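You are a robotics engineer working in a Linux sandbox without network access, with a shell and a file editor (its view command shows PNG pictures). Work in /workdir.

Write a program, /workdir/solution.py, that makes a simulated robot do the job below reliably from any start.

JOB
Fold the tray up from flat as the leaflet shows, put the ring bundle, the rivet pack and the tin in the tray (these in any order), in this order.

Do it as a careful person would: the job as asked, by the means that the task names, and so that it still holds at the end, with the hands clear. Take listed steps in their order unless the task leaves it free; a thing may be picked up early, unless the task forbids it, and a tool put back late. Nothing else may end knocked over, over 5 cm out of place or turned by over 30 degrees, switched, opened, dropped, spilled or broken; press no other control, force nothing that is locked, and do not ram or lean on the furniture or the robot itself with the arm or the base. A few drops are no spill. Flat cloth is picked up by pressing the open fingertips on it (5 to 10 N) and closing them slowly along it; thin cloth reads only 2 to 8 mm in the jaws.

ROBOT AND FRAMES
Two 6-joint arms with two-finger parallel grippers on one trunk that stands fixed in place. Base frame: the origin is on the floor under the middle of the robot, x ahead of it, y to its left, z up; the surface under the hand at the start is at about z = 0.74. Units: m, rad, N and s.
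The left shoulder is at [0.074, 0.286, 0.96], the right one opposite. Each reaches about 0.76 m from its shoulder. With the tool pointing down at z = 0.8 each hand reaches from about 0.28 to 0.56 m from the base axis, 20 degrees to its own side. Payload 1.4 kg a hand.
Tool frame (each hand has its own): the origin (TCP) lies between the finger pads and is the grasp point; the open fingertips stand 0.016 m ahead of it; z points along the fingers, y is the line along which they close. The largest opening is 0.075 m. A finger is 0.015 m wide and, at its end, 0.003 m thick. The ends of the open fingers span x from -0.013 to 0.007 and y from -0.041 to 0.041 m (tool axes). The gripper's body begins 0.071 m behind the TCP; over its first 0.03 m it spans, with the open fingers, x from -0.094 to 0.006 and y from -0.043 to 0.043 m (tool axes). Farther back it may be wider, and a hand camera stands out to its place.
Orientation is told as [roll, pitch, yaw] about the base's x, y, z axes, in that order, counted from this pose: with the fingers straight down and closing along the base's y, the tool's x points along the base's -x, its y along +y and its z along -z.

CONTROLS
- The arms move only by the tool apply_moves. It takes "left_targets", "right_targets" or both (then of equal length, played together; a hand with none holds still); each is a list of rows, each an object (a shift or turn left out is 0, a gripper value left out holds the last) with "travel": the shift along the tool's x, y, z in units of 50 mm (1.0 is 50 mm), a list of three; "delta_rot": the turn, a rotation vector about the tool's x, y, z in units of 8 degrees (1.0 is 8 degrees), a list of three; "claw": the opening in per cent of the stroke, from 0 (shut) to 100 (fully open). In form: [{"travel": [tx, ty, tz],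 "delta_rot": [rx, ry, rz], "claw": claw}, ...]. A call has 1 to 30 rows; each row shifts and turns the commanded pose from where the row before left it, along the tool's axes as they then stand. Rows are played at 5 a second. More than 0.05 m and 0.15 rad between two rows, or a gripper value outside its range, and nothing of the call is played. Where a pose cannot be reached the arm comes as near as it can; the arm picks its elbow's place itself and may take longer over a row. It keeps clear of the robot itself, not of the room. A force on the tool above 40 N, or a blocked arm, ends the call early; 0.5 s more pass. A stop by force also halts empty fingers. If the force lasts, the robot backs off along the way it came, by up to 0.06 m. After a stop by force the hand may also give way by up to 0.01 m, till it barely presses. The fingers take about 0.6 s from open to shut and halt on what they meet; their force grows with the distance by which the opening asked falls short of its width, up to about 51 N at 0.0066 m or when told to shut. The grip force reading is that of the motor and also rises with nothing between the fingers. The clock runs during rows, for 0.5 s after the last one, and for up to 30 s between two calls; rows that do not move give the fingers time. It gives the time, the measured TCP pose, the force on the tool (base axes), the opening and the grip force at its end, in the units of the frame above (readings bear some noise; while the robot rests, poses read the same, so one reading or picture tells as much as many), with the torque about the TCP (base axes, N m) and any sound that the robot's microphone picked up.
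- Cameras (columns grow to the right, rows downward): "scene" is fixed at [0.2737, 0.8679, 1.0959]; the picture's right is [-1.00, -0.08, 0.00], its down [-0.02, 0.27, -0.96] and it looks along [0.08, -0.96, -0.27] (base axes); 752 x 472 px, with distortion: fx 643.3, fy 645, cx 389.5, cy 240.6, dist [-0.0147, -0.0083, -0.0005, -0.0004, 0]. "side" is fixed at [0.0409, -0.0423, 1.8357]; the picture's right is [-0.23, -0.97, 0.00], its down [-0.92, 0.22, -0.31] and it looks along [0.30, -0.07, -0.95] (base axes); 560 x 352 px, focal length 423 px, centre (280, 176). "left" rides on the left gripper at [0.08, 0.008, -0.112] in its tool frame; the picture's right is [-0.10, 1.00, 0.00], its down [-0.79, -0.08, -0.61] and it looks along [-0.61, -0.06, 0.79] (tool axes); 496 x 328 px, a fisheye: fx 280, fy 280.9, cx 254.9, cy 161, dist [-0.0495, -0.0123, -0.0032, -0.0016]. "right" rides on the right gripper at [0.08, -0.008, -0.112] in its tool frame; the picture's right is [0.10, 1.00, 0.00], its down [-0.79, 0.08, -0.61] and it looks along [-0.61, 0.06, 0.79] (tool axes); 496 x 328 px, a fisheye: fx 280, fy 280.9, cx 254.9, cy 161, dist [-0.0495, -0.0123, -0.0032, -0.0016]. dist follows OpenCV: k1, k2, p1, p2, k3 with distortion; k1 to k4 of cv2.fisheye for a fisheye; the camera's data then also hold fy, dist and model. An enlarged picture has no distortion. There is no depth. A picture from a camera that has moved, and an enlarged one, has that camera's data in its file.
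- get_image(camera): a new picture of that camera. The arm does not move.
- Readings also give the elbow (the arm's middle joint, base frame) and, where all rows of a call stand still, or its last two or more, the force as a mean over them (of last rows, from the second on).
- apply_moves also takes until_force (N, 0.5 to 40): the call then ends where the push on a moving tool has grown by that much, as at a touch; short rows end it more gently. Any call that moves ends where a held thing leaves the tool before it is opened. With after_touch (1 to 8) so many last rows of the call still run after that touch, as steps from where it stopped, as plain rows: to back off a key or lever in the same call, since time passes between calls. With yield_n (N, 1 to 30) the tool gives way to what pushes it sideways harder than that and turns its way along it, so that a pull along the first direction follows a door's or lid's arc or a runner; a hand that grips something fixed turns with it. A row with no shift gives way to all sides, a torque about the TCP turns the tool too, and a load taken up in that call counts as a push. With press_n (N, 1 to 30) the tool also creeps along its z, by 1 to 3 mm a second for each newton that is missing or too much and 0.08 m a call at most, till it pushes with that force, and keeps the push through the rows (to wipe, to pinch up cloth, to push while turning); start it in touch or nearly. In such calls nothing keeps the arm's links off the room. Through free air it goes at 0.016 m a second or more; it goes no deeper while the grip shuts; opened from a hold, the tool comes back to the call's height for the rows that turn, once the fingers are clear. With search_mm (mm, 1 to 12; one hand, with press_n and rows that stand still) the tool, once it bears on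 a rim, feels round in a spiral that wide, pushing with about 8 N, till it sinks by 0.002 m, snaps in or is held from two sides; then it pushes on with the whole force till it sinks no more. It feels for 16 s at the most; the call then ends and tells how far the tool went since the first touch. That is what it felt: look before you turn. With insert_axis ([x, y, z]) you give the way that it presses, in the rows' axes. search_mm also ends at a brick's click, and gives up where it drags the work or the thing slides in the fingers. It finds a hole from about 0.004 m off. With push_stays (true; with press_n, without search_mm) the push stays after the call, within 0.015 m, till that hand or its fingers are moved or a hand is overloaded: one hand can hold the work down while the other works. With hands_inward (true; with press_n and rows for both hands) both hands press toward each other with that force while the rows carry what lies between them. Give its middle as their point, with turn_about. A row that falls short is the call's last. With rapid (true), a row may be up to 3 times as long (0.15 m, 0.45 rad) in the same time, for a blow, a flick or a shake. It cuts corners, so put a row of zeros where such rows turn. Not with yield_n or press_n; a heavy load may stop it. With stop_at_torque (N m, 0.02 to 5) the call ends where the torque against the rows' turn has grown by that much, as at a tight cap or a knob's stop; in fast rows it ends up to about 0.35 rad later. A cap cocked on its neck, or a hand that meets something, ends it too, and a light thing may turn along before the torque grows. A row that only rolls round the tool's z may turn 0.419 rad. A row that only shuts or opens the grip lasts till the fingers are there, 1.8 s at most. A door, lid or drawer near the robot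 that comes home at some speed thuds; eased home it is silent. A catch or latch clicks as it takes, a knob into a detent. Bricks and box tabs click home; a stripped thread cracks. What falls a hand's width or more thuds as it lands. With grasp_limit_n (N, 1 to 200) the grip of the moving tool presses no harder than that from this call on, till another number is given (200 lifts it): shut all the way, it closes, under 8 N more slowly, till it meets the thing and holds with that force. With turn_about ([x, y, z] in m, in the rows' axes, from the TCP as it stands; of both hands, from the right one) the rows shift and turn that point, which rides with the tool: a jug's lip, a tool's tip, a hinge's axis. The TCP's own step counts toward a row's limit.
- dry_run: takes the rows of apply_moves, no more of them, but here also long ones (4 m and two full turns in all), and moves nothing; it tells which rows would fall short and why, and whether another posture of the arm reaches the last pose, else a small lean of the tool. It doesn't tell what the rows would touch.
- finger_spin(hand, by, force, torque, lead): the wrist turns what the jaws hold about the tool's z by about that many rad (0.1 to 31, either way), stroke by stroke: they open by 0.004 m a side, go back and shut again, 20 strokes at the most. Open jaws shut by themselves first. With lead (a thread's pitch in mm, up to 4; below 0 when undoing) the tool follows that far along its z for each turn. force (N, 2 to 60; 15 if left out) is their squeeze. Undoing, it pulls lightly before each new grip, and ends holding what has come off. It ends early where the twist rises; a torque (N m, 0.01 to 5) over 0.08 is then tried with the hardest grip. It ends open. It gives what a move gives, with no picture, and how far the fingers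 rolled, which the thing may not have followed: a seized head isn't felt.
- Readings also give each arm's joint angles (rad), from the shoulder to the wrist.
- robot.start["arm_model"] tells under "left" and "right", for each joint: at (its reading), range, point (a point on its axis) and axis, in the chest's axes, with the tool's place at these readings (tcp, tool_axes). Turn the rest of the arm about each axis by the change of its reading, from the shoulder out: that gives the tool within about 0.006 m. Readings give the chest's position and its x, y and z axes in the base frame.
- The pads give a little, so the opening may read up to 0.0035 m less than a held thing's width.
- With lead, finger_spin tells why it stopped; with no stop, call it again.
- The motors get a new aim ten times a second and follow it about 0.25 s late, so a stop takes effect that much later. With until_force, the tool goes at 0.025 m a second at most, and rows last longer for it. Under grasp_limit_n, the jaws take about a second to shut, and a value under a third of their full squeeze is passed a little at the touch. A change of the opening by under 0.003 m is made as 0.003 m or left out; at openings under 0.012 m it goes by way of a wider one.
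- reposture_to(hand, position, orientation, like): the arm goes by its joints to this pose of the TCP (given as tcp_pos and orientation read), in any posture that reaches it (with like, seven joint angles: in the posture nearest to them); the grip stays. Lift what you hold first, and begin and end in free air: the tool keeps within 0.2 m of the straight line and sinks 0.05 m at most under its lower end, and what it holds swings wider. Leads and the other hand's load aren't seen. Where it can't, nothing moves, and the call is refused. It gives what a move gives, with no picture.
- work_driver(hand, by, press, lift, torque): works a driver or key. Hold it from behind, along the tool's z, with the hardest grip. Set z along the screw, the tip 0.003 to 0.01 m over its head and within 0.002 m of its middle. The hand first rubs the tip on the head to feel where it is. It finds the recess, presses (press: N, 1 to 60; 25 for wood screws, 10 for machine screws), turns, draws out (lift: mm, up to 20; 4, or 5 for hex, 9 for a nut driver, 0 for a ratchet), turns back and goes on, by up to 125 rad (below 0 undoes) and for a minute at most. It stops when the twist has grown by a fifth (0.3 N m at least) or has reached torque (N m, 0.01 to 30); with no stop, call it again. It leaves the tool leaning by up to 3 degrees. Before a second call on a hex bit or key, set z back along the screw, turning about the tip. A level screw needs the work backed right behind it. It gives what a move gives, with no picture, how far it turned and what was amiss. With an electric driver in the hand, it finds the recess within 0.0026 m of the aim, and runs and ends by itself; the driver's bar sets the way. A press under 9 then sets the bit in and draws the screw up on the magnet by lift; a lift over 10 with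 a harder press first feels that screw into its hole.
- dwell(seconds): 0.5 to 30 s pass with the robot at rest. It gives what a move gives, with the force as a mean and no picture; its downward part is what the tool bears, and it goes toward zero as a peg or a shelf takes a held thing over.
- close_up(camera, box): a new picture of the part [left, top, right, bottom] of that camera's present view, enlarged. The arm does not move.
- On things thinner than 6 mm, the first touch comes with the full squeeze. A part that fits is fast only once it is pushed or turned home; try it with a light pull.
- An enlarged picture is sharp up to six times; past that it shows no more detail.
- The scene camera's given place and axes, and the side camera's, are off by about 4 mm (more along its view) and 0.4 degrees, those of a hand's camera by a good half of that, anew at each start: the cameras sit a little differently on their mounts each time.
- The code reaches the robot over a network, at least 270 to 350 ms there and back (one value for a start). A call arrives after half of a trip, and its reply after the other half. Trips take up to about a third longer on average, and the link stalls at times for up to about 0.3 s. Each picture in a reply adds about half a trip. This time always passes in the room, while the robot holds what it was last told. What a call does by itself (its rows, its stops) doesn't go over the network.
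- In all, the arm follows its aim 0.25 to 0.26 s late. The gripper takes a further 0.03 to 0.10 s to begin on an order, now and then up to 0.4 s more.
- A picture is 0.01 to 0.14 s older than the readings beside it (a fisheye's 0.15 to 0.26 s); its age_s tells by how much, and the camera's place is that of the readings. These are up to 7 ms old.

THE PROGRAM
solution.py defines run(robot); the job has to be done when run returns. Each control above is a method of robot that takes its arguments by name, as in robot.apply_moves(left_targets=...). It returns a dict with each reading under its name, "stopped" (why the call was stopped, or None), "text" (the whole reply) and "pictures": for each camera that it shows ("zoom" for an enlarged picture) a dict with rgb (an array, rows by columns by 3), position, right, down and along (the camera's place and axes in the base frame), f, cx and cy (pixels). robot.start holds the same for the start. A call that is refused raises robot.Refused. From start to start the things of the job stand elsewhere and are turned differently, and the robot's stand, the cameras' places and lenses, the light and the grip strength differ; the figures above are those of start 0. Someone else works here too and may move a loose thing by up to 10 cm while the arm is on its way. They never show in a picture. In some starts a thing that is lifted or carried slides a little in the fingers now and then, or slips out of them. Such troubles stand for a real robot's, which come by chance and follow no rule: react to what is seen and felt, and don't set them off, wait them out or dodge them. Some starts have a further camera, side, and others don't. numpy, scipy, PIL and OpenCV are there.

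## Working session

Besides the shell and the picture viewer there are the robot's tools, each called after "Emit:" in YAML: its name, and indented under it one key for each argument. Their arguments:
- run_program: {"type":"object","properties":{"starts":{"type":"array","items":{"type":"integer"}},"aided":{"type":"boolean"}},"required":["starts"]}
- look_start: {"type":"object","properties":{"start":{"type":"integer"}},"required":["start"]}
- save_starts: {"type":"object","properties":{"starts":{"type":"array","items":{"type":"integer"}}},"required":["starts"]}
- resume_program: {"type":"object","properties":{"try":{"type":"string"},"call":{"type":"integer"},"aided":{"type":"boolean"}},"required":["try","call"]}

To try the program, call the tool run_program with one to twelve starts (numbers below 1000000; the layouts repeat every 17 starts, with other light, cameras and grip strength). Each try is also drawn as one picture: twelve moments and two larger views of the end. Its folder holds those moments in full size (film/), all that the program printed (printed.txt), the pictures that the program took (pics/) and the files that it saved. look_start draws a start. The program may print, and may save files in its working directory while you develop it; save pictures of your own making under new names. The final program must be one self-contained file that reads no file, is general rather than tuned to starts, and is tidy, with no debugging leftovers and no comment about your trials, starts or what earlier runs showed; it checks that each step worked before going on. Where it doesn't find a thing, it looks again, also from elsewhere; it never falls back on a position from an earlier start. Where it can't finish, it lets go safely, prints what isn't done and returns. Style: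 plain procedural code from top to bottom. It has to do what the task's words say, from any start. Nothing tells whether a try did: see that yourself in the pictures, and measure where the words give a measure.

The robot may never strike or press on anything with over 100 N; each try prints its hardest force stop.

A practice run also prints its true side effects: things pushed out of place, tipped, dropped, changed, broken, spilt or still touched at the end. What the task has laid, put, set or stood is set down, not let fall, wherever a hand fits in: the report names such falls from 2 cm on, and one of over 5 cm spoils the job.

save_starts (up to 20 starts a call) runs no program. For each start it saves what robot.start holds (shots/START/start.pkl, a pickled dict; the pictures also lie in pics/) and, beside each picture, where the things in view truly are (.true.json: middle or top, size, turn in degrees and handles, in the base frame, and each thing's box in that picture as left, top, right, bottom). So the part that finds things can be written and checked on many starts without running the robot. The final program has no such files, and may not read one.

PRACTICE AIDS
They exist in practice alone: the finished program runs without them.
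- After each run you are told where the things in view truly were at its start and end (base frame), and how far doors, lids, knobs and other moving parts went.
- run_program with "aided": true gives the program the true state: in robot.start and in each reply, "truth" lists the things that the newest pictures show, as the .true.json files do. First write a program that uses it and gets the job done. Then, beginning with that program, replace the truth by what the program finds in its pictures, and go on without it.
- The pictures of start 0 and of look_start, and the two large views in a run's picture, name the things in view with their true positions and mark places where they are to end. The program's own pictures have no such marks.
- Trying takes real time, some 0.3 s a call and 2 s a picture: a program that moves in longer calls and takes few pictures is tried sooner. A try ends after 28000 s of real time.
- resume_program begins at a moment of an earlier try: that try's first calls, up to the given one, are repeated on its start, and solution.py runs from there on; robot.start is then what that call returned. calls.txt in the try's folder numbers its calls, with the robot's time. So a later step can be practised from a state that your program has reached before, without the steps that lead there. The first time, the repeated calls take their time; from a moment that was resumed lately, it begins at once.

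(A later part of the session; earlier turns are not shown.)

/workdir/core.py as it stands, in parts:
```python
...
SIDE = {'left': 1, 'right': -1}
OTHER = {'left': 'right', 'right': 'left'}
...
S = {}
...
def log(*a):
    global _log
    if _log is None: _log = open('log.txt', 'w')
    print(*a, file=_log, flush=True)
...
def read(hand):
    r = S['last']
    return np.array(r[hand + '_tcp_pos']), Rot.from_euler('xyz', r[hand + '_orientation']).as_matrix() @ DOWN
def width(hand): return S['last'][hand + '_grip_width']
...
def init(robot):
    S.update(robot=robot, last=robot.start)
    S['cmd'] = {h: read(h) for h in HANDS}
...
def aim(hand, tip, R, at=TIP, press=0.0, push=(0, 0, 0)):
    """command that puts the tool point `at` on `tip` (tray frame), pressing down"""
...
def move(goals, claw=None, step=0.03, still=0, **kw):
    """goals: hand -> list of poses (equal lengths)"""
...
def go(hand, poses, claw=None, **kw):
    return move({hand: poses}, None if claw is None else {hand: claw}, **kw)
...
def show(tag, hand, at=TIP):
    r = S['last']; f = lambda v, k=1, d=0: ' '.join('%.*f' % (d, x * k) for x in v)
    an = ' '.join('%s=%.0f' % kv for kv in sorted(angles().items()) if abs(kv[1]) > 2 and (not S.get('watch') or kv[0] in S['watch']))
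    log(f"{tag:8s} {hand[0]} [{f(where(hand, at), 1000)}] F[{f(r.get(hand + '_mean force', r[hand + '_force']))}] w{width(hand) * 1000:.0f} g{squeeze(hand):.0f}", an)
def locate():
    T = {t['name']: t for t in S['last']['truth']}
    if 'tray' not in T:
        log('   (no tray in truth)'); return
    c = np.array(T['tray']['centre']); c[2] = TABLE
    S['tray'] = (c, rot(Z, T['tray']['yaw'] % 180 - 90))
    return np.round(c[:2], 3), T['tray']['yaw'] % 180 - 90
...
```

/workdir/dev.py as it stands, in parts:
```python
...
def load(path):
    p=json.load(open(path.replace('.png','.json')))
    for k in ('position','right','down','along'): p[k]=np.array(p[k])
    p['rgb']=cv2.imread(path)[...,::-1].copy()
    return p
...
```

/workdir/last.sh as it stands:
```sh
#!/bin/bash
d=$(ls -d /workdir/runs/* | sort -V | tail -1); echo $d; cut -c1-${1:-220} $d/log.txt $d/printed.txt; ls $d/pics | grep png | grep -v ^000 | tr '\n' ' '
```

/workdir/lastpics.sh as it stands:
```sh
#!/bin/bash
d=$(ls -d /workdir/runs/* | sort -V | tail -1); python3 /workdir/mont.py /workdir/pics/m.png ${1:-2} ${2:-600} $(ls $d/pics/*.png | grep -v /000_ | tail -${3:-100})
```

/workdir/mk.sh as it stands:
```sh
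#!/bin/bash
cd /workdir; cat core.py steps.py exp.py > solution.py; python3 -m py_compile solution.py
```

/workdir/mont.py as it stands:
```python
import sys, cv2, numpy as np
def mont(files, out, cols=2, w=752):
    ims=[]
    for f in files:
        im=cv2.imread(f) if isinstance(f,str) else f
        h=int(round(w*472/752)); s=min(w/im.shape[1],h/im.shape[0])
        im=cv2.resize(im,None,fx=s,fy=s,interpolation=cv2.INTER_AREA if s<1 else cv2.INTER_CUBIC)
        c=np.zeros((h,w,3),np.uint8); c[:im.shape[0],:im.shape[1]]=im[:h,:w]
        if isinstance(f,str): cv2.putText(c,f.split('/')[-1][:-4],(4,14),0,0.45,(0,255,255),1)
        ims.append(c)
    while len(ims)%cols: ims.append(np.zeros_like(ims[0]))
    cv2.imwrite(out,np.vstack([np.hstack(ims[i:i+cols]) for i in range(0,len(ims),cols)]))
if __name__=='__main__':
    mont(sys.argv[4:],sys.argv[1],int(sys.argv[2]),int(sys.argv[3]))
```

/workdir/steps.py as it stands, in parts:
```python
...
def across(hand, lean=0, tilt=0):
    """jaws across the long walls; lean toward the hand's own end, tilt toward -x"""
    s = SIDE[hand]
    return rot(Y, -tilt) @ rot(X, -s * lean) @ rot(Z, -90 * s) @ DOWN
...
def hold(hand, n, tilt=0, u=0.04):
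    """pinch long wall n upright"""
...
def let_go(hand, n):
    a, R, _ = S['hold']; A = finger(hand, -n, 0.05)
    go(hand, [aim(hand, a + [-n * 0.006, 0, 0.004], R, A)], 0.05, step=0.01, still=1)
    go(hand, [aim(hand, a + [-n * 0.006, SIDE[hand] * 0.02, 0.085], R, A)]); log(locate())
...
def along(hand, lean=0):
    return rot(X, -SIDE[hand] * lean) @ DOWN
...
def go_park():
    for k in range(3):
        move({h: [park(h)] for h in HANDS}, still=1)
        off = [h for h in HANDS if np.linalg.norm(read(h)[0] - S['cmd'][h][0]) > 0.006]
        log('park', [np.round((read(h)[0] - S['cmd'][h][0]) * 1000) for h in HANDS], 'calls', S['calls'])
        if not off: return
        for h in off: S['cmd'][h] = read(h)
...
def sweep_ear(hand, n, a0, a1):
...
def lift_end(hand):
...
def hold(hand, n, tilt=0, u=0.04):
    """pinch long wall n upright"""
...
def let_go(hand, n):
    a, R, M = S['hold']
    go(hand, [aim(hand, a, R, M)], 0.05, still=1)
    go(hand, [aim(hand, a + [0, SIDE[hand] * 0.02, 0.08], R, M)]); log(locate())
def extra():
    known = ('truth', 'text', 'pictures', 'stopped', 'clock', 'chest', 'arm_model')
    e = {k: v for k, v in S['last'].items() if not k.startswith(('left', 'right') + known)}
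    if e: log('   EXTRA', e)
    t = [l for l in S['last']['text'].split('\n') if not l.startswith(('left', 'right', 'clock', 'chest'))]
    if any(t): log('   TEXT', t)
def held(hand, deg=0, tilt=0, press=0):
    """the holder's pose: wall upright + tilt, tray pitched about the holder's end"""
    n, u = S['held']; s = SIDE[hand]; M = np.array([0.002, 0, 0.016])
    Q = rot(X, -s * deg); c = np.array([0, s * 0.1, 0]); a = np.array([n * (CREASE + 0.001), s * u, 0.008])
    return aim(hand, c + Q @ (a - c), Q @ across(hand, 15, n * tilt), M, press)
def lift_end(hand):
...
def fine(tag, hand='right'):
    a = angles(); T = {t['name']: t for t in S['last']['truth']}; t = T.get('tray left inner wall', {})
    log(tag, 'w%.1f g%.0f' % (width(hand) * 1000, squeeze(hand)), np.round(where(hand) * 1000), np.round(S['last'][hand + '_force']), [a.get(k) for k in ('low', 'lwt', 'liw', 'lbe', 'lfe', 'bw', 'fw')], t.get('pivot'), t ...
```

Emit:
resume_program:
  try: "046_start0"
  call: 147
  aided: true

```text
start 0: the program ran to its end; ended at 410 s after 11 calls; force stops 0; side effects: kit tray back is still touched; picture: runs/047_start0/film.png
truly, at the start (base frame, m): tray middle [0.313, -0.029, 0.741], turned 92.0 degrees; ring bundle middle [0.479, 0.303, 0.761], turned 171.0 degrees; tray inside top [0.309, -0.029, 0.742], turned 92.0 degrees; rivet pack middle [0.542, -0.419, 0.756], turned 128.0 degrees; tin middle [0.258, -0.441, 0.756], turned -117.0 degrees; tray right outer wall middle [0.308, 0.098, 0.741], turned to 0.0 degrees (shut 90.0, open 0.0); tray right back ear middle [0.218, 0.096, 0.741], turned to 0.0 degrees (shut 90.0, open 0.0); tray back wall middle [0.221, -0.032, 0.741], turned to 0.0 degrees (shut 90.0, open 0.0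); tray right wall top middle [0.307, 0.126, 0.741], turned to 0.0 degrees (shut 90.0, open 0.0); tray right inner wall middle [0.306, 0.154, 0.741], turned to 0.0 degrees (shut 90.0, open 0.0); tray right front ear middle [0.399, 0.102, 0.741], turned to 0.0 degrees (shut 90.0, open 0.0); tray front wall middle [0.405, -0.026, 0.741], turned to 0.0 degrees (shut 90.0, open 0.0); tray left wall top middle [0.318, -0.184, 0.741], turned to 0.0 degrees (shut 90.0, open 0.0); tray left outer wall middle [0.317, -0.156, 0.741], turned to 0.0 degrees (shut 90.0, open 0.0); tray left inner wall middle [0.319, -0.212, 0.741], turned to 0.0 degrees (shut 90.0, open 0.0); tray left back ear middle [0.226, -0.16, 0.741], turned to 0.0 degrees (shut 90.0, open 0.0)
truly, at the end (base frame, m): tray middle [0.333, 0.005, 0.741], turned 93.0 degrees; ring bundle middle [0.479, 0.303, 0.761], turned 171.0 degrees; tray inside top [0.329, 0.005, 0.742], turned 93.0 degrees; rivet pack middle [0.542, -0.419, 0.756], turned 128.0 degrees; tin middle [0.258, -0.441, 0.756], turned -117.0 degrees; tray left inner wall middle [0.339, -0.09, 0.768], turned to 92.0 degrees (shut 90.0, open 0.0); tray left outer wall middle [0.339, -0.096, 0.767], turned to 89.5 degrees (shut 90.0, open 0.0); tray left wall top middle [0.339, -0.093, 0.793], turned to 87.2 degrees (shut 90.0, open 0.0); tray left front ear middle [0.377, -0.091, 0.767], turned to 89.6 degrees (shut 90.0, open 0.0); tray left back ear middle [0.302, -0.095, 0.766], turned to 89.6 degrees (shut 90.0, open 0.0); tray right back ear middle [0.258, 0.129, 0.766], turned to -2.8 degrees (shut 90.0, open 0.0); tray back wall middle [0.267, 0.001, 0.767], turned to 89.0 degrees (shut 90.0, open 0.0); tray right outer wall middle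 [0.326, 0.132, 0.741], turned to 0.8 degrees (shut 90.0, open 0.0); tray front wall middle [0.4, 0.009, 0.767], turned to 87.1 degrees (shut 90.0, open 0.0); tray right wall top middle [0.324, 0.16, 0.742], turned to 1.1 degrees (shut 90.0, open 0.0); tray right inner wall middle [0.323, 0.188, 0.743], turned to 0.9 degrees (shut 90.0, open 0.0)
truly, parts that move: tray right outer wall turns from 90 (shut) to 0 (open) degrees: 0 at the start, 0 to 0.9 on the way, 0.8 at the end; tray right back ear turns from 90 (shut) to 0 (open) degrees: 0 at the start, -2.8 to 0 on the way, -2.8 at the end; tray back wall turns from 90 (shut) to 0 (open) degrees: 0 at the start, 0 to 89 on the way, 89 at the end; tray right wall top turns from 90 (shut) to 0 (open) degrees: 0 at the start, 0 to 1.1 on the way, 1.1 at the end; tray right inner wall turns from 90 (shut) to 0 (open) degrees: 0 at the start, 0 to 0.9 on the way, 0.9 at the end; tray right front ear turns from 90 (shut) to 0 (open) degrees: 0 at the start, 0 to 0 on the way, 0 at the end; tray front wall turns from 90 (shut) to 0 (open) degrees: 0 at the start, 0 to 87.1 on the way, 87.1 at the end; tray left wall top turns from 90 (shut) to 0 (open) degrees: 0 at the start, 0 to 104.4 on the way, 87.2 at the end
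```

```bash
cd /workdir; ./last.sh 300; ./lastpics.sh 1 750 1
```

```text
/workdir/runs/047_start0
(array([0.333, 0.005]), 3.0)
start w6.5 g5 [  3. -96.  16.] [ 2. -3.  4.] [90.5, 75.2, 105.1, 90.0, 90.0, 88.9, 86.2] [0.339, -0.091, 0.794] [[0.339, -0.091, 0.751]]
dwell w6.5 g6 [  3. -96.  16.] [ 0. -3.  3.] [90.5, 79.6, 100.8, 90.0, 90.0, 88.9, 86.2] [0.339, -0.09, 0.794] [[0.339, -0.091, 0.75]]
grip 1 w6.6 g5 [  3. -96.  16.] [ 0. -2.  2.] [90.5, 85.8, 94.7, 90.0, 90.0, 88.9, 86.2] [0.339, -0.09, 0.793] [[0.339, -0.091, 0.75]]
dwell w6.6 g5 [  3. -96.  16.] [ 1. -2.  2.] [90.5, 86.4, 94.1, 90.0, 90.0, 89.0, 86.2] [0.339, -0.09, 0.793] [[0.339, -0.091, 0.75]]
open 7.5 w7.8 g1 [  3. -95.  13.] [ 1. -3.  1.] [90.5, 87.2, 92.1, 90.1, 90.3, 89.0, 87.1] [0.339, -0.09, 0.793] [[0.339, -0.09, 0.75]]
   EXTRA {'heard': 'click, click'}
   TEXT ['heard: click, click']
open 10.5 w10.9 g1 [  4. -94.  13.] [ 1. -3.  0.] [90.5, 87.2, 92.1, 90.0, 90.0, 89.0, 87.1] [0.339, -0.09, 0.793] [[0.339, -0.09, 0.75]]
open 13.5 w14.3 g1 [  4. -92.  13.] [-1. -2.  1.] [90.5, 87.2, 92.0, 90.0, 90.0, 89.0, 87.1] [0.339, -0.09, 0.793] [[0.339, -0.09, 0.75]]
open 17.0 w17.3 g1 [  4. -91.  12.] [-0. -1.  1.] [89.5, 87.2, 92.0, 89.6, 89.6, 89.0, 87.1] [0.339, -0.091, 0.793] [[0.339, -0.09, 0.75]]
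open 22.0 w22.5 g0 [  3. -88.  12.] [-1. -2.  1.] [89.9, 87.2, 92.0, 89.7, 89.7, 89.0, 87.1] [0.339, -0.091, 0.793] [[0.339, -0.09, 0.75]]
open 30.0 w30.4 g0 [  5. -86.  13.] [-1. -2.  1.] [89.5, 87.2, 92.0, 89.6, 89.6, 89.0, 87.1] [0.339, -0.091, 0.793] [[0.339, -0.09, 0.75]]
200_scene.png 201_zoom.png 
```

```bash
cd /workdir
cat > exp.py <<'E'
def run(robot):
    init(robot); log(locate()); fine('start')
    mv = lambda rows, **k: S.update(last=robot.apply_moves(right_targets=rows, **k))
    w = width('right') * 1000 + 1.5
    mv([{'claw': w / 0.75}] + [{}] * 6); fine('open %.1f' % w)
    S['last'] = robot.dwell(seconds=3); fine('dwell')
    mv([{'claw': 30 / 0.75}] + [{}] * 6); fine('open')
    mv([{'travel': [0, 0, -0.6]}] * 3); S['cmd']['right'] = read('right')
    S['hold'] = (np.array([-0.067, 0.07, 0.008]), across('left', 15), np.array([0.002, 0, 0.016]))
    let_go('left', -1); go_park(); show('end', 'left')
E
./mk.sh
```

```text
(no output)
```

Emit:
resume_program:
  try: "045_start0"
  call: 137
  aided: true

```text
start 0: the program ran to its end; ended at 367 s after 8 calls; force stops 0; side effects: none; picture: runs/048_start0/film.png
truly, at the start (base frame, m): tray middle [0.313, -0.029, 0.741], turned 92.0 degrees; ring bundle middle [0.479, 0.303, 0.761], turned 171.0 degrees; tray inside top [0.309, -0.029, 0.742], turned 92.0 degrees; rivet pack middle [0.542, -0.419, 0.756], turned 128.0 degrees; tin middle [0.258, -0.441, 0.756], turned -117.0 degrees; tray right outer wall middle [0.308, 0.098, 0.741], turned to 0.0 degrees (shut 90.0, open 0.0); tray right back ear middle [0.218, 0.096, 0.741], turned to 0.0 degrees (shut 90.0, open 0.0); tray back wall middle [0.221, -0.032, 0.741], turned to 0.0 degrees (shut 90.0, open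 0.0); tray right wall top middle [0.307, 0.126, 0.741], turned to 0.0 degrees (shut 90.0, open 0.0); tray right inner wall middle [0.306, 0.154, 0.741], turned to 0.0 degrees (shut 90.0, open 0.0); tray right front ear middle [0.399, 0.102, 0.741], turned to 0.0 degrees (shut 90.0, open 0.0); tray front wall middle [0.405, -0.026, 0.741], turned to 0.0 degrees (shut 90.0, open 0.0); tray left wall top middle [0.318, -0.184, 0.741], turned to 0.0 degrees (shut 90.0, open 0.0); tray left outer wall middle [0.317, -0.156, 0.741], turned to 0.0 degrees (shut 90.0, open 0.0); tray left inner wall middle [0.319, -0.212, 0.741], turned to 0.0 degrees (shut 90.0, open 0.0); tray left back ear middle [0.226, -0.16, 0.741], turned to 0.0 degrees (shut 90.0, open 0.0)
truly, at the end (base frame, m): tray middle [0.335, 0.005, 0.741], turned 93.0 degrees; ring bundle middle [0.479, 0.303, 0.761], turned 171.0 degrees; tray inside top [0.331, 0.005, 0.742], turned 93.0 degrees; rivet pack middle [0.542, -0.419, 0.756], turned 128.0 degrees; tin middle [0.258, -0.441, 0.756], turned -117.0 degrees; tray right inner wall middle [0.324, 0.188, 0.743], turned to 0.9 degrees (shut 90.0, open 0.0); tray right wall top middle [0.326, 0.16, 0.742], turned to 1.1 degrees (shut 90.0, open 0.0); tray left wall top middle [0.34, -0.093, 0.793], turned to 89.3 degrees (shut 90.0, open 0.0); tray right back ear middle [0.26, 0.129, 0.766], turned to -2.8 degrees (shut 90.0, open 0.0); tray right front ear middle [0.398, 0.137, 0.765], turned to -7.5 degrees (shut 90.0, open 0.0); tray right outer wall middle [0.327, 0.132, 0.741], turned to 0.7 degrees (shut 90.0, open 0.0); tray left outer wall middle [0.34, -0.096, 0.767], turned to 89.5 degrees (shut 90.0, open 0.0); tray left inner wall middle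 [0.34, -0.091, 0.768], turned to 90.9 degrees (shut 90.0, open 0.0); tray left front ear middle [0.378, -0.091, 0.767], turned to 89.6 degrees (shut 90.0, open 0.0); tray left back ear middle [0.303, -0.095, 0.766], turned to 89.6 degrees (shut 90.0, open 0.0); tray back wall middle [0.268, 0.002, 0.767], turned to 88.7 degrees (shut 90.0, open 0.0)
truly, parts that move: tray right outer wall turns from 90 (shut) to 0 (open) degrees: 0 at the start, 0 to 0.9 on the way, 0.7 at the end; tray right back ear turns from 90 (shut) to 0 (open) degrees: 0 at the start, -2.8 to 0 on the way, -2.8 at the end; tray back wall turns from 90 (shut) to 0 (open) degrees: 0 at the start, 0 to 88.9 on the way, 88.7 at the end; tray right wall top turns from 90 (shut) to 0 (open) degrees: 0 at the start, 0 to 1.1 on the way, 1.1 at the end; tray right inner wall turns from 90 (shut) to 0 (open) degrees: 0 at the start, 0 to 0.9 on the way, 0.9 at the end; tray right front ear turns from 90 (shut) to 0 (open) degrees: 0 at the start, -7.5 to 0 on the way, -7.5 at the end; tray front wall turns from 90 (shut) to 0 (open) degrees: 0 at the start, 0 to 87.1 on the way, 87.1 at the end; tray left wall top turns from 90 (shut) to 0 (open) degrees: 0 at the start, 0 to 104.3 on the way, 89.3 at the end
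```

```bash
cd /workdir; ./last.sh 300; tail -1 runs/048*/calls.txt; cat lib.py | sed -n '1,400p' | grep -n "^def \|^[A-Z_]* =" ; cat dev.py top.py
```

```text
/workdir/runs/048_start0
(array([0.334, 0.005]), 3.0)
start w5.7 g45 [  3. -97.  25.] [ 2. -1.  7.] [89.8, 72.6, 107.7, 89.6, 89.6, 88.5, 86.2] [0.339, -0.091, 0.794] [[0.339, -0.091, 0.751]]
open 7.2 w7.0 g2 [  3. -97.  19.] [ 1. -0.  1.] [89.5, 89.3, 90.9, 89.6, 89.6, 88.7, 87.0] [0.339, -0.091, 0.793] [[0.339, -0.091, 0.75]]
   EXTRA {'heard': 'click, click'}
   TEXT ['heard: click, click']
dwell w7.0 g2 [  3. -97.  19.] [ 0. -1.  3.] [89.5, 89.3, 90.9, 89.6, 89.6, 88.7, 87.0] [0.339, -0.091, 0.793] [[0.339, -0.091, 0.75]]
open w30.0 g0 [  5. -94.  17.] [-0. -1.  1.] [89.5, 89.3, 90.9, 89.6, 89.6, 88.7, 87.1] [0.339, -0.091, 0.793] [[0.339, -0.091, 0.75]]
(array([0.335, 0.005]), 3.0)
park [array([ -8.,   6., -11.]), array([ 3.,  2., -4.])] calls 3
park [array([ 0., -0., -2.]), array([ 3.,  2., -4.])] calls 4
end      l [-0 240 128] F[-2 0 -1] w50 g0 bw=89 lbe=90 lfe=90 liw=91 low=90 lwt=89 rbe=-3 rfe=-8
145 366.9 s apply_moves
4:DOWN = np.diag([-1.0, 1.0, -1.0])
5:UP = np.array([0, 0, 1.0])
6:TIP = np.array([0, 0, 0.016])
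7:S = {}
8:def rot(axis, deg):
11:def read(hand, r=None):
14:def init(robot):
18:def line(a, b, n):
21:def path(a, poses, step=0.03, turn=0.12):
28:def play(paths, claw=None, still=0, **kw):
43:def go(hand, poses, step=0.03, claw=None, **kw):
45:def show(tag, hand):
48:def tip_pose(t, R):
50:def angles(r=None):
53:LOW = np.array([-2.583, -1.536, 0.35, -1.536, 0.035, -2.059])
54:HIGH = np.array([3.019, 2.059, 3.054, 1.536, 3.107, 2.059])
55:def ik(hand, pose):
72:def margin(hand, pose):
76:def log(*a):
80:def show(tag, hand):
87:def record():
90:def fk(hand, q):
101:STIFF = np.array([80.0, 80, 80, 11, 11, 10])
102:def loaded(hand, pose, force, at=TIP):
110:QUARTER = np.array([(0, 118.5), (99.5, 118.5), (99.5, 117), (135, 114.5), (159.3, 101), (159.3, 72), (155.5, 68), (153.5, 68), (153.5, 64), (207, 61), (207, 48), (209, 46), (209, 24), (207, 22), (207, 0)]) / 1000
111:def outline_distance(uv):
118:def axes(pic):
120:def rays(pic, px):
129:def card_edge(pic):
144:def fit_hand(pic, tcp, centre, yaw, edge=None):
157:def tray_truth():
160:def look(hand, centre, yaw):
165:def want(hand, tip, R, force=None, at=TIP):
169:def true_tip(hand, at=TIP):
172:def show(tag, hand, at=TIP):
179:OFF = {'right': np.radians([1.1, -1.9, 2.0, -3.1, 1.3, -4.8]), 'left': np.radians([1.0, 0.5, -0.4, -0.3, 2.8, -0.3])}
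180:def want(hand, tip, R, force=None, at=TIP):
185:def true_pose(hand):
187:def true_tip(hand, at=TIP):
190:def reframe():
197:def P(a, b, z):
199:def project(p, X):
209:def peek(X, size=0.12, cam='scene'):
215:def loc(X): return np.round(((X-S['frame'][0])@S['frame'][1])*1000,1)
217:def play(paths, claw=None, still=0, **kw):
224:def peek(X, size=0.12, cam='scene'):
import json, cv2, numpy as np
def load(path):
    p=json.load(open(path.replace('.png','.json')))
    for k in ('position','right','down','along'): p[k]=np.array(p[k])
    p['rgb']=cv2.imread(path)[...,::-1].copy()
    return p
def project(p,X):
    R=np.array([p['right'],p['down'],p['along']]); c=(np.asarray(X)-p['position'])@R.T
    x=c[...,0]/c[...,2]; y=c[...,1]/c[...,2]
    if p.get('model')=='fisheye':
        rr=np.hypot(c[...,0],c[...,1])+1e-12; th=np.arctan2(rr,c[...,2]); k=p['dist']
        td=th*(1+k[0]*th**2+k[1]*th**4+k[2]*th**6+k[3]*th**8); x=c[...,0]/rr*td; y=c[...,1]/rr*td
    elif 'dist' in p:
        k1,k2,p1,p2,k3=p['dist']; r2=x*x+y*y; g=1+k1*r2+k2*r2**2+k3*r2**3
        x,y=x*g+2*p1*x*y+p2*(r2+2*x*x), y*g+p1*(r2+2*y*y)+2*p2*x*y
    return np.stack([x*p['f']+p['cx'],y*p.get('fy',p['f'])+p['cy']],-1)
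def rectify(p,o,u,v,nu,nv,s):
    a=(np.arange(nu)-nu/2)*s; b=(np.arange(nv)-nv/2)*s
    X=np.asarray(o)+a[None,:,None]*np.asarray(u)+b[:,None,None]*np.asarray(v)
    m=project(p,X).astype(np.float32)
    return cv2.remap(p['rgb'],m[...,0],m[...,1],cv2.INTER_CUBIC)
def grid(im,s,step=0.01):
    im=im.copy(); h,w=im.shape[:2]; n=step/s; o=im.copy()
    for i in range(-int(w/2/n),int(w/2/n)+1):
        x=int(round(w/2+i*n)); cv2.line(o,(x,0),(x,h),(0,0,255) if i%5 else (255,0,0),1)
        if i%2==0: cv2.putText(im,str(int(round(i*step*1000))),(x-8,10),0,0.35,(255,255,0),1); cv2.putText(o,str(int(round(i*step*1000))),(x-8,10),0,0.35,(255,255,0),1)
    for i in range(-int(h/2/n),int(h/2/n)+1):
        y=int(round(h/2+i*n)); cv2.line(o,(0,y),(w,y),(0,0,255) if i%5 else (255,0,0),1)
        if i%2==0: cv2.putText(im,str(int(round(i*step*1000))),(0,y+4),0,0.35,(255,255,0),1); cv2.putText(o,str(int(round(i*step*1000))),(0,y+4),0,0.35,(255,255,0),1)
    return cv2.addWeighted(im,0.7,o,0.3,0)
import sys,json,glob,cv2,numpy as np
from dev import *
ims=[]
for s in map(int,sys.argv[1:]):
    fs=glob.glob(f'shots/{s}/pics/000_*.png')
    f=[x for x in fs if 'side' in x] or [x for x in fs if 'scene' in x]
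    p=load(f[0]); sc=0.0022
    im=rectify(p,[0.38,0,0.74],[0,-1,0],[-1,0,0],500,320,sc)[...,::-1].copy()
    for x in np.arange(0.1,0.75,0.1):
        r=int(160-(x-0.38)/sc); cv2.line(im,(0,r),(500,r),(255,120,0),1); cv2.putText(im,'%.1f'%x,(0,r),0,0.35,(0,255,255),1)
    cv2.line(im,(250,0),(250,320),(255,120,0),1)
    cv2.putText(im,str(s)+' '+f[0].split('_')[-1][:-4],(30,14),0,0.5,(0,0,255),2)
    ims.append(im)
while len(ims)%3: ims.append(ims[0]*0)
cv2.imwrite('pics/m.png',np.vstack([np.hstack(ims[i:i+3]) for i in range(0,len(ims),3)]))ls: cannot access '/workdir/runs/048_start0/pics': No such file or directory
```

```bash
cd /workdir
cat >> steps.py <<'E'
def crease_top(hand):
    s = SIDE[hand]; holder = OTHER[hand]
    p = lambda u, z: aim(hand, [0, s * u, z], along(hand, 45))
    move({holder: [held(holder, 6, -3)], hand: [p(0.24, 0.09)]}); show('pitch', holder)
    go(hand, [p(0.235, 0.012), p(0.19, 0.008)], step=0.02); show('under', hand)
    move({holder: [held(holder, 0, -3, 6)], hand: [p(0.175, 0.025)]}, step=0.01); show('lower', hand)
    go(hand, [p(0.15, 0.04), p(0.125, 0.04), p(0.108, 0.036)], step=0.012, still=1); show('crease', hand)
    go(hand, [p(0.16, 0.05), p(0.21, 0.05), p(0.21, 0.1)], step=0.02); show('back', hand)
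def roll(hand):
    s = SIDE[hand]
    F = lambda w: np.array([0.002, s * w / 2, 0.016])
    p = lambda u, z, lean, w, f=0: aim(hand, [0, s * u, z], along(hand, lean), F(w), 1e-6, -s * f * Y)
    w0 = 0.045
    go(hand, [p(0.19, 0.025, 55, w0)], w0, still=2); show('ready', hand, F(w0))
    for u, z, f in ((0.14, 0.025, 1), (0.12, 0.03, 1.5), (0.102, 0.035, 2.5)):
        go(hand, [p(u, z, 55, w0, f)], step=0.012); show('roll', hand, F(w0))
    for z, lean, w in ((0.035, 30, 0.042), (0.035, 5, 0.04), (0.022, 0, 0.031), (0.012, 0, 0.022), (0.01, 0, 0.0)):
        go(hand, [p(0.102, z, lean, w, 1.5)], (w0, w) if w else 0, step=0.005, still=2); show('shut', hand, F(width(hand))); extra(); w0 = w
    go(hand, [], width(hand) + 0.0015, still=5); show('ease', hand); extra()
    go(hand, [p(0.102, 0.012, 0, 0.005)], 0.04, still=3); show('open', hand)
    go(hand, [p(0.102, 0.09, 0, 0.005)]); show('up', hand)
E
cat > exp.py <<'E'
def run(robot):
    init(robot); log(locate()); S['watch'] = 'fw bw rfe rbe row rwt riw'.split()
    hold('right', 1, -3, 0.07); sweep_ear('left', 1, -35, 170); let_go('right', 1); log(S['calls'])
    hold('right', -1, -3, 0.07); S['held'] = (-1, 0.07); sweep_ear('left', -1, -35, 115); crease_top('left'); sweep_ear('left', -1, 30, 170); log(S['calls'])
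    lift_end('left'); log(S['calls']); roll('left'); let_go('right', -1); go_park()
    robot.get_image(camera='scene')
E
./mk.sh
```

```text
(no output)
```

Emit:
resume_program:
  try: "048_start0"
  call: 145
  aided: true

```text
start 0: the program ran to its end; ended at 476 s after 50 calls; force stops 0; side effects: none; picture: runs/049_start0/film.png
truly, at the start (base frame, m): tray middle [0.313, -0.029, 0.741], turned 92.0 degrees; ring bundle middle [0.479, 0.303, 0.761], turned 171.0 degrees; tray inside top [0.309, -0.029, 0.742], turned 92.0 degrees; rivet pack middle [0.542, -0.419, 0.756], turned 128.0 degrees; tin middle [0.258, -0.441, 0.756], turned -117.0 degrees; tray right outer wall middle [0.308, 0.098, 0.741], turned to 0.0 degrees (shut 90.0, open 0.0); tray right back ear middle [0.218, 0.096, 0.741], turned to 0.0 degrees (shut 90.0, open 0.0); tray back wall middle [0.221, -0.032, 0.741], turned to 0.0 degrees (shut 90.0, open 0.0); tray right wall top middle [0.307, 0.126, 0.741], turned to 0.0 degrees (shut 90.0, open 0.0); tray right inner wall middle [0.306, 0.154, 0.741], turned to 0.0 degrees (shut 90.0, open 0.0); tray right front ear middle [0.399, 0.102, 0.741], turned to 0.0 degrees (shut 90.0, open 0.0); tray front wall middle [0.405, -0.026, 0.741], turned to 0.0 degrees (shut 90.0, open 0.0); tray left wall top middle [0.318, -0.184, 0.741], turned to 0.0 degrees (shut 90.0, open 0.0); tray left outer wall middle [0.317, -0.156, 0.741], turned to 0.0 degrees (shut 90.0, open 0.0); tray left inner wall middle [0.319, -0.212, 0.741], turned to 0.0 degrees (shut 90.0, open 0.0); tray left back ear middle [0.226, -0.16, 0.741], turned to 0.0 degrees (shut 90.0, open 0.0)
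truly, at the end (base frame, m): tray middle [0.33, -0.003, 0.741], turned 91.0 degrees; ring bundle middle [0.479, 0.303, 0.761], turned 171.0 degrees; tray inside top [0.326, -0.003, 0.742], turned 91.0 degrees; rivet pack middle [0.542, -0.419, 0.756], turned 128.0 degrees; tin middle [0.258, -0.441, 0.756], turned -117.0 degrees; tray right wall top middle [0.329, 0.095, 0.793], turned to 88.3 degrees (shut 90.0, open 0.0); tray left wall top middle [0.331, -0.102, 0.793], turned to 89.2 degrees (shut 90.0, open 0.0); tray right outer wall middle [0.329, 0.098, 0.767], turned to 89.5 degrees (shut 90.0, open 0.0); tray right inner wall middle [0.329, 0.092, 0.768], turned to 90.9 degrees (shut 90.0, open 0.0); tray right back ear middle [0.292, 0.095, 0.766], turned to 89.6 degrees (shut 90.0, open 0.0); tray left outer wall middle [0.331, -0.104, 0.767], turned to 89.5 degrees (shut 90.0, open 0.0); tray right front ear middle [0.366, 0.096, 0.766], turned to 89.6 degrees (shut 90.0, open 0.0); tray left inner wall middle [0.331, -0.1, 0.768], turned to 90.7 degrees (shut 90.0, open 0.0); tray left back ear middle [0.294, -0.102, 0.766], turned to 89.6 degrees (shut 90.0, open 0.0); tray left front ear middle [0.368, -0.102, 0.766], turned to 89.6 degrees (shut 90.0, open 0.0); tray back wall middle [0.264, -0.004, 0.767], turned to 89.7 degrees (shut 90.0, open 0.0)
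truly, parts that move: tray right outer wall turns from 90 (shut) to 0 (open) degrees: 0 at the start, 0 to 90.5 on the way, 89.5 at the end; tray right back ear turns from 90 (shut) to 0 (open) degrees: 0 at the start, -2.8 to 172 on the way, 89.6 at the end; tray back wall turns from 90 (shut) to 0 (open) degrees: 0 at the start, 0 to 90.1 on the way, 89.7 at the end; tray right wall top turns from 90 (shut) to 0 (open) degrees: 0 at the start, 0 to 125.2 on the way, 88.3 at the end; tray right inner wall turns from 90 (shut) to 0 (open) degrees: 0 at the start, 0 to 104.9 on the way, 90.9 at the end; tray right front ear turns from 90 (shut) to 0 (open) degrees: 0 at the start, -7.5 to 171.9 on the way, 89.6 at the end; tray front wall turns from 90 (shut) to 0 (open) degrees: 0 at the start, 0 to 87.1 on the way, 87.1 at the end; tray left wall top turns from 90 (shut) to 0 (open) degrees: 0 at the start, 0 to 104.3 on the way, 89.2 at the end
```

```bash
cd /workdir; ./last.sh 200; tail -1 runs/049*/calls.txt; python3 top.py 0 1 2 3 4 5 6 7 8
```

```text
/workdir/runs/049_start0
(array([0.335, 0.005]), 3.0)
down     r [64 -68 13] F[1 0 1] w50 g0 bw=89 fw=87 rbe=-3 rfe=-8
hold     r [64 -69 11] F[2 0 4] w1 g41 bw=89 fw=87 rbe=-3 rfe=-8
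(array([0.332, 0.006]), 2.0)
out      l [96 135 28] F[-3 1 2] w0 g36 bw=89 fw=87 rfe=-8
in       l [59 58 26] F[-4 2 1] w0 g36 bw=89 fw=87 rfe=172
off      l [32 125 89] F[-3 0 -2] w0 g36 fw=87 rbe=-3 rfe=92
(array([0.332, 0.006]), 2.0)
10
down     r [-69 -69 12] F[1 -0 1] w50 g0 bw=89 rbe=-3 rfe=92
hold     r [-69 -71 11] F[1 -0 4] w1 g51 bw=89 rbe=-3 rfe=92
(array([0.33 , 0.005]), 2.0)
out      l [-92 136 26] F[-0 -0 3] w0 g37 bw=89 rbe=-3 rfe=92
in       l [-29 83 26] F[-2 2 2] w0 g37 bw=89 rbe=129 rfe=92
off      l [-32 124 90] F[-0 -1 -1] w0 g37 bw=89 rbe=68 rfe=92
pitch    r [-67 -70 15] F[0 0 1] w1 g51 bw=89 fw=87 rbe=68
under    l [2 192 9] F[3 3 -1] w0 g37 bw=89 rbe=68 rfe=92
lower    l [1 177 23] F[0 1 -1] w0 g37 bw=88 rbe=68 rfe=92 riw=14 row=11 rwt=16
crease   l [2 112 37] F[-0 2 0] w0 g37 bw=87 rbe=81 rfe=92 riw=10 row=7 rwt=125
back     l [-1 209 98] F[1 1 -2] w0 g37 bw=87 fw=87 rbe=68 riw=2 rwt=64
out      l [-43 136 26] F[-0 -0 2] w0 g36 bw=87 rbe=68 rfe=92 riw=2 rwt=64
in       l [-52 57 24] F[4 0 -0] w0 g37 bw=87 rbe=172 rfe=92 riw=2 rwt=64
off      l [-32 124 89] F[1 -1 -2] w0 g37 bw=87 rbe=92 rfe=92 riw=2 rwt=64
27
pitch    r [-68 -72 14] F[2 3 -1] w1 g51 bw=90 rbe=92 rfe=92 riw=2 rwt=64
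under    l [2 141 8] F[-2 1 1] w0 g37 bw=90 rbe=92 rfe=92 riw=2 rwt=64
lower    l [2 141 8] F[0 1 0] w0 g37 bw=90 rbe=92 rfe=92 riw=2 row=16 rwt=64
raise    l [2 126 30] F[3 4 -3] w0 g37 bw=90 rbe=92 rfe=92 riw=2 row=46 rwt=64
raise    l [1 101 38] F[-0 1 -4] w0 g37 bw=90 rbe=92 rfe=92 riw=2 row=81 rwt=64
back     l [2 191 30] F[-3 -1 1] w0 g37 bw=90 rbe=92 rfe=92 riw=2 row=39 rwt=64
(array([ 0.329, -0.003]), 1.0)
34
ready    l [3 191 26] F[-2 -1 1] w45 g0 bw=90 rbe=92 rfe=92 riw=2 row=39 rwt=64
roll     l [0 139 27] F[0 2 -2] w45 g0 bw=90 rbe=92 rfe=92 riw=2 row=55 rwt=74
roll     l [-0 118 33] F[0 2 -1] w45 g0 bw=90 rbe=92 rfe=92 riw=3 row=64 rwt=77
roll     l [-1 102 37] F[-1 2 -0] w45 g1 bw=90 rbe=92 rfe=92 riw=3 row=90 rwt=65
shut     l [0 102 36] F[-0 2 -1] w42 g1 bw=90 rbe=92 rfe=92 riw=3 row=90 rwt=81
shut     l [1 102 38] F[-1 3 0] w39 g1 bw=90 rbe=92 rfe=92 riw=7 row=90 rwt=102
shut     l [1 102 31] F[-2 4 4] w31 g3 bw=90 rbe=92 rfe=91 riw=26 row=90 rwt=104
shut     l [2 103 21] F[1 0 3] w22 g1 bw=90 rbe=91 rfe=90 riw=50 row=90 rwt=104
shut     l [3 104 20] F[3 -1 5] w6 g52 bw=89 rbe=90 rfe=90 riw=105 row=90 rwt=76
ease     l [4 100 19] F[0 1 4] w7 g0 bw=90 rbe=90 rfe=90 riw=91 row=90 rwt=88
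   EXTRA {'heard': 'click, click'}
   TEXT ['heard: click, click']
open     l [5 100 14] F[0 0 0] w40 g0 bw=90 rbe=90 rfe=90 riw=91 row=90 rwt=88
up       l [2 101 90] F[1 -0 -1] w40 g0 bw=90 rbe=90 rfe=90 riw=91 row=90 rwt=88
(array([ 0.33 , -0.003]), 1.0)
park [array([ 0., -1.,  0.]), array([-1., -1.,  3.])] calls 49
247_scene.png 195 475.9 s get_image
```

```bash
cd /workdir
cp steps.py steps_049.py
```

```text
(no output)
```

View /workdir/pics/m.png

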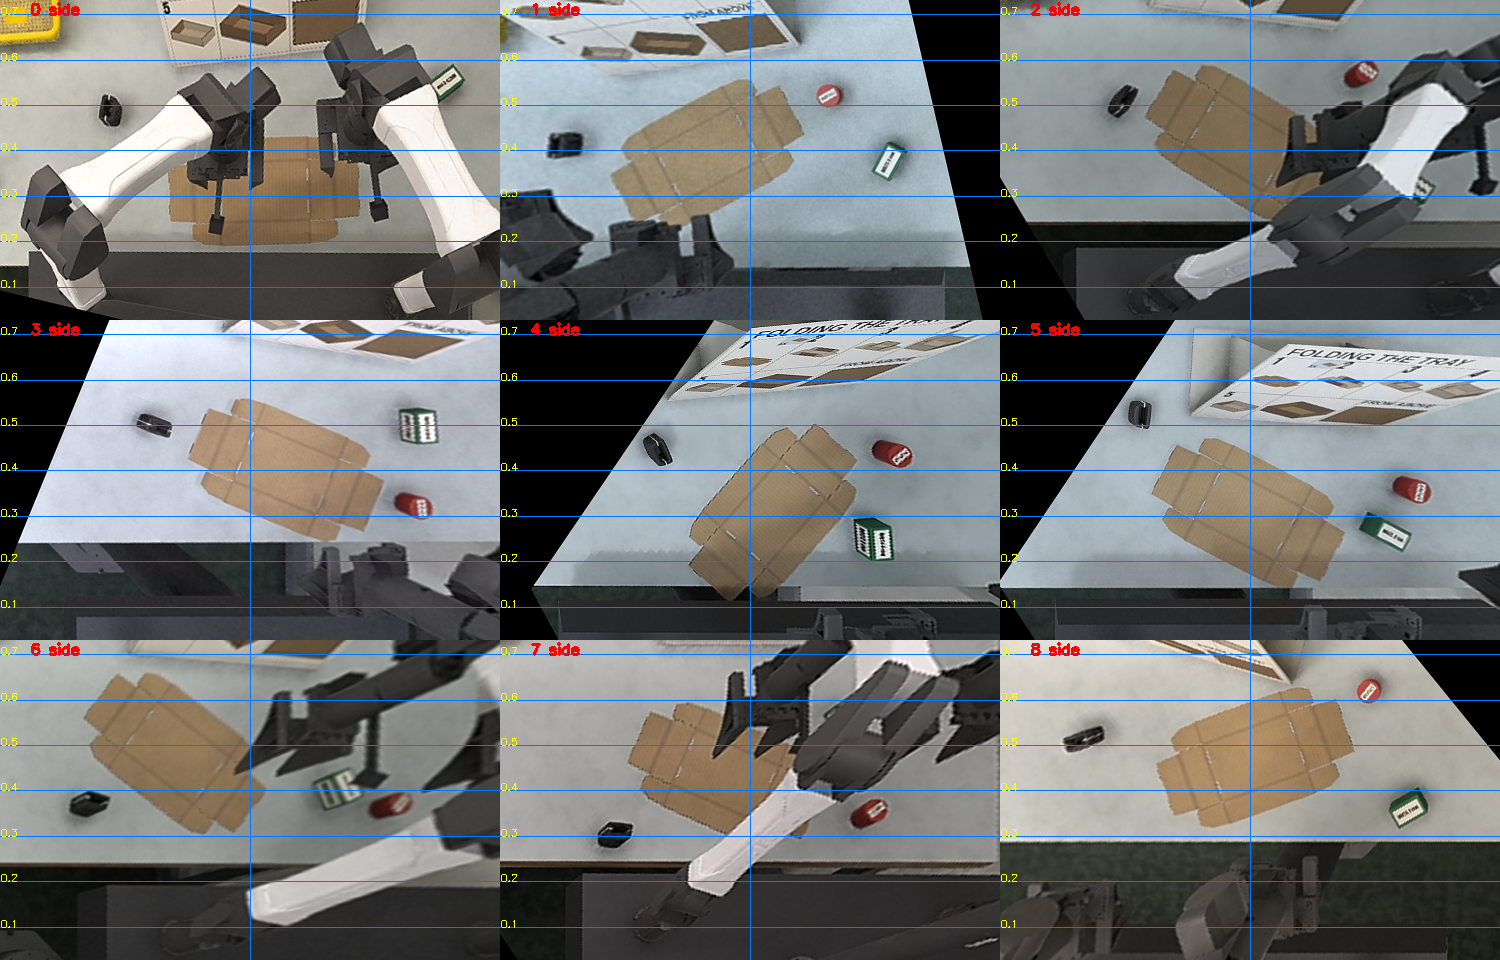

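```bash
cd /workdir; python3 top.py 9 10 11 12 13 14 15 16; python3 - <<'E'
import json,glob,pickle,numpy as np
for s in range(17):
    T={}
    for f in glob.glob(f'shots/{s}/pics/*.true.json'):
        for t in json.load(open(f))['things']: T[t['name']]=t
    st=pickle.load(open(f'shots/{s}/start.pkl','rb'))
    g=lambda n:('%.2f %5.2f %4.0f'%(T[n]['centre'][0],T[n]['centre'][1],T[n]['yaw']) if n in T else '   -           ')
    sz=lambda n:('x'.join('%.0f'%(v*1000) for v in T[n]['size']) if n in T else '-')
    print(s,'|',g('tray'),sz('tray'),'|',g('ring bundle'),sz('ring bundle'),'|',g('rivet pack'),sz('rivet pack'),'|',g('tin'),sz('tin'),'| z%.3f'%T['tray']['foot_top_z'][0],np.round(st['left_tcp_pos'],2),np.round(st['right_tcp_pos'],2),np.round(st['chest position'],2),[n for n in T if not n.startswith('tray') and n not in('tin','rivet pack','ring bundle')])
E
```

```text
0 | 0.31 -0.03   92 201x132x2 | 0.48  0.30  171 54x35x42 | 0.54 -0.42  128 70x45x32 | 0.26 -0.44 -117 49x49x32 | z0.740 [0.27 0.04 0.95] [ 0.28 -0.18  1.02] [0.   0.   0.96] []
1 | 0.40  0.09  118 201x132x2 | 0.42  0.38  173 54x35x42 | 0.38 -0.31  -29 70x45x32 | 0.52 -0.19  120 49x49x32 | z0.740 [0.29 0.16 0.98] [ 0.26 -0.08  1.01] [-0.   -0.    0.96] []
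2 | 0.42  0.02 -122 201x132x2 | 0.50  0.29  -29 54x35x42 | 0.31 -0.34 -124 70x45x32 | 0.56 -0.23 -125 49x49x32 | z0.740 [0.26 0.08 0.99] [ 0.31 -0.13  0.95] [-0.   -0.    0.96] []
3 | 0.41 -0.08 -113 201x132x2 | 0.51  0.22 -107 54x35x42 | 0.51 -0.35 -175 70x45x32 | 0.33 -0.34    6 49x49x32 | z0.740 [0.27 0.03 0.95] [ 0.3  -0.25  0.95] [0.   0.   0.96] []
4 | 0.31 -0.04  -42 201x132x2 | 0.45  0.22   24 54x35x42 | 0.26 -0.24 -176 70x45x32 | 0.45 -0.28  -51 49x49x32 | z0.740 [0.26 0.07 0.97] [ 0.31 -0.24  0.95] [ 0.   -0.    0.96] []
5 | 0.31  0.00 -117 201x132x2 | 0.53  0.25   -6 54x35x42 | 0.28 -0.28 -117 70x45x32 | 0.37 -0.34  -13 49x49x32 | z0.740 [0.26 0.08 1.  ] [ 0.31 -0.25  0.95] [-0.    0.    0.96] []
6 | 0.49  0.17 -127 201x132x2 | 0.36  0.38   74 54x35x42 | 0.40 -0.17 -155 70x45x32 | 0.36 -0.28  141 49x49x32 | z0.740 [0.34 0.24 0.95] [ 0.32 -0.1   0.95] [-0.   -0.    0.96] []
7 | 0.43  0.06 -114 201x132x2 | 0.29  0.31   84 54x35x42 | 0.55 -0.20 -143 70x45x32 | 0.34 -0.24  -54 49x49x32 | z0.740 [0.34 0.19 0.95] [ 0.32 -0.1   0.98] [-0.    0.    0.96] []
8 | 0.48 -0.01  110 201x132x2 | 0.53  0.34  106 54x35x42 | 0.38 -0.35  -60 70x45x32 | 0.63 -0.27  141 49x49x32 | z0.740 [0.31 0.13 0.95] [ 0.35 -0.18  0.95] [ 0.   -0.    0.96] []
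9 | 0.39  0.05 -114 201x132x2 | 0.23  0.24  176 54x35x42 | 0.50 -0.15 -112 70x45x32 | 0.34 -0.24    1 49x49x32 | z0.740 [0.35 0.19 0.95] [ 0.26 -0.09  1.01] [-0.   -0.    0.96] []
10 | 0.42  0.13  117 201x132x2 | 0.54  0.49 -161 54x35x42 | 0.41 -0.17  124 70x45x32 | 0.26 -0.23   53 49x49x32 | z0.740 [0.28 0.18 1.01] [ 0.27 -0.05  0.95] [-0.   -0.    0.96] []
11 | 0.36  0.01  -79 201x132x2 | 0.55  0.27  127 54x35x42 | 0.51 -0.34 -109 70x45x32 | 0.32 -0.25  106 49x49x32 | z0.740 [0.32 0.09 0.95] [ 0.29 -0.17  1.01] [ 0.   -0.    0.96] []
12 | 0.39  0.10   20 201x132x2 | 0.40  0.45   48 54x35x42 | 0.46 -0.26   93 70x45x32 | 0.53 -0.06  -35 49x49x32 | z0.740 [0.33 0.22 0.95] [ 0.36 -0.48  0.95] [-0.    0.    0.96] []
13 | 0.44  0.00  -91 201x132x2 | 0.34  0.35  -79 54x35x42 | 0.61 -0.26  -86 70x45x32 | 0.34 -0.29  132 49x49x32 | z0.740 [0.3  0.14 1.  ] [ 0.25 -0.1   1.01] [-0.   -0.    0.96] []
14 | 0.44  0.05   78 201x132x2 | 0.34  0.39   65 54x35x42 | 0.62 -0.02  107 70x45x32 | 0.30 -0.17 -164 49x49x32 | z0.740 [0.35 0.18 0.95] [ 0.26 -0.08  0.98] [0.   0.   0.96] []
15 | 0.32 -0.12  -62 201x132x2 | 0.27  0.27   23 54x35x42 | 0.50 -0.31  -29 70x45x32 | 0.30 -0.35 -127 49x49x32 | z0.740 [0.27 0.03 0.95] [ 0.28 -0.28  1.03] [ 0.   -0.    0.96] []
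16 | 0.44  0.18   88 201x132x2 | 0.54  0.39 -111 54x35x42 | 0.57 -0.15 -174 70x45x32 | 0.48 -0.12  174 49x49x32 | z0.740 [0.29 0.17 1.02] [ 0.29 -0.41  0.99] [0.   0.   0.96] []
```

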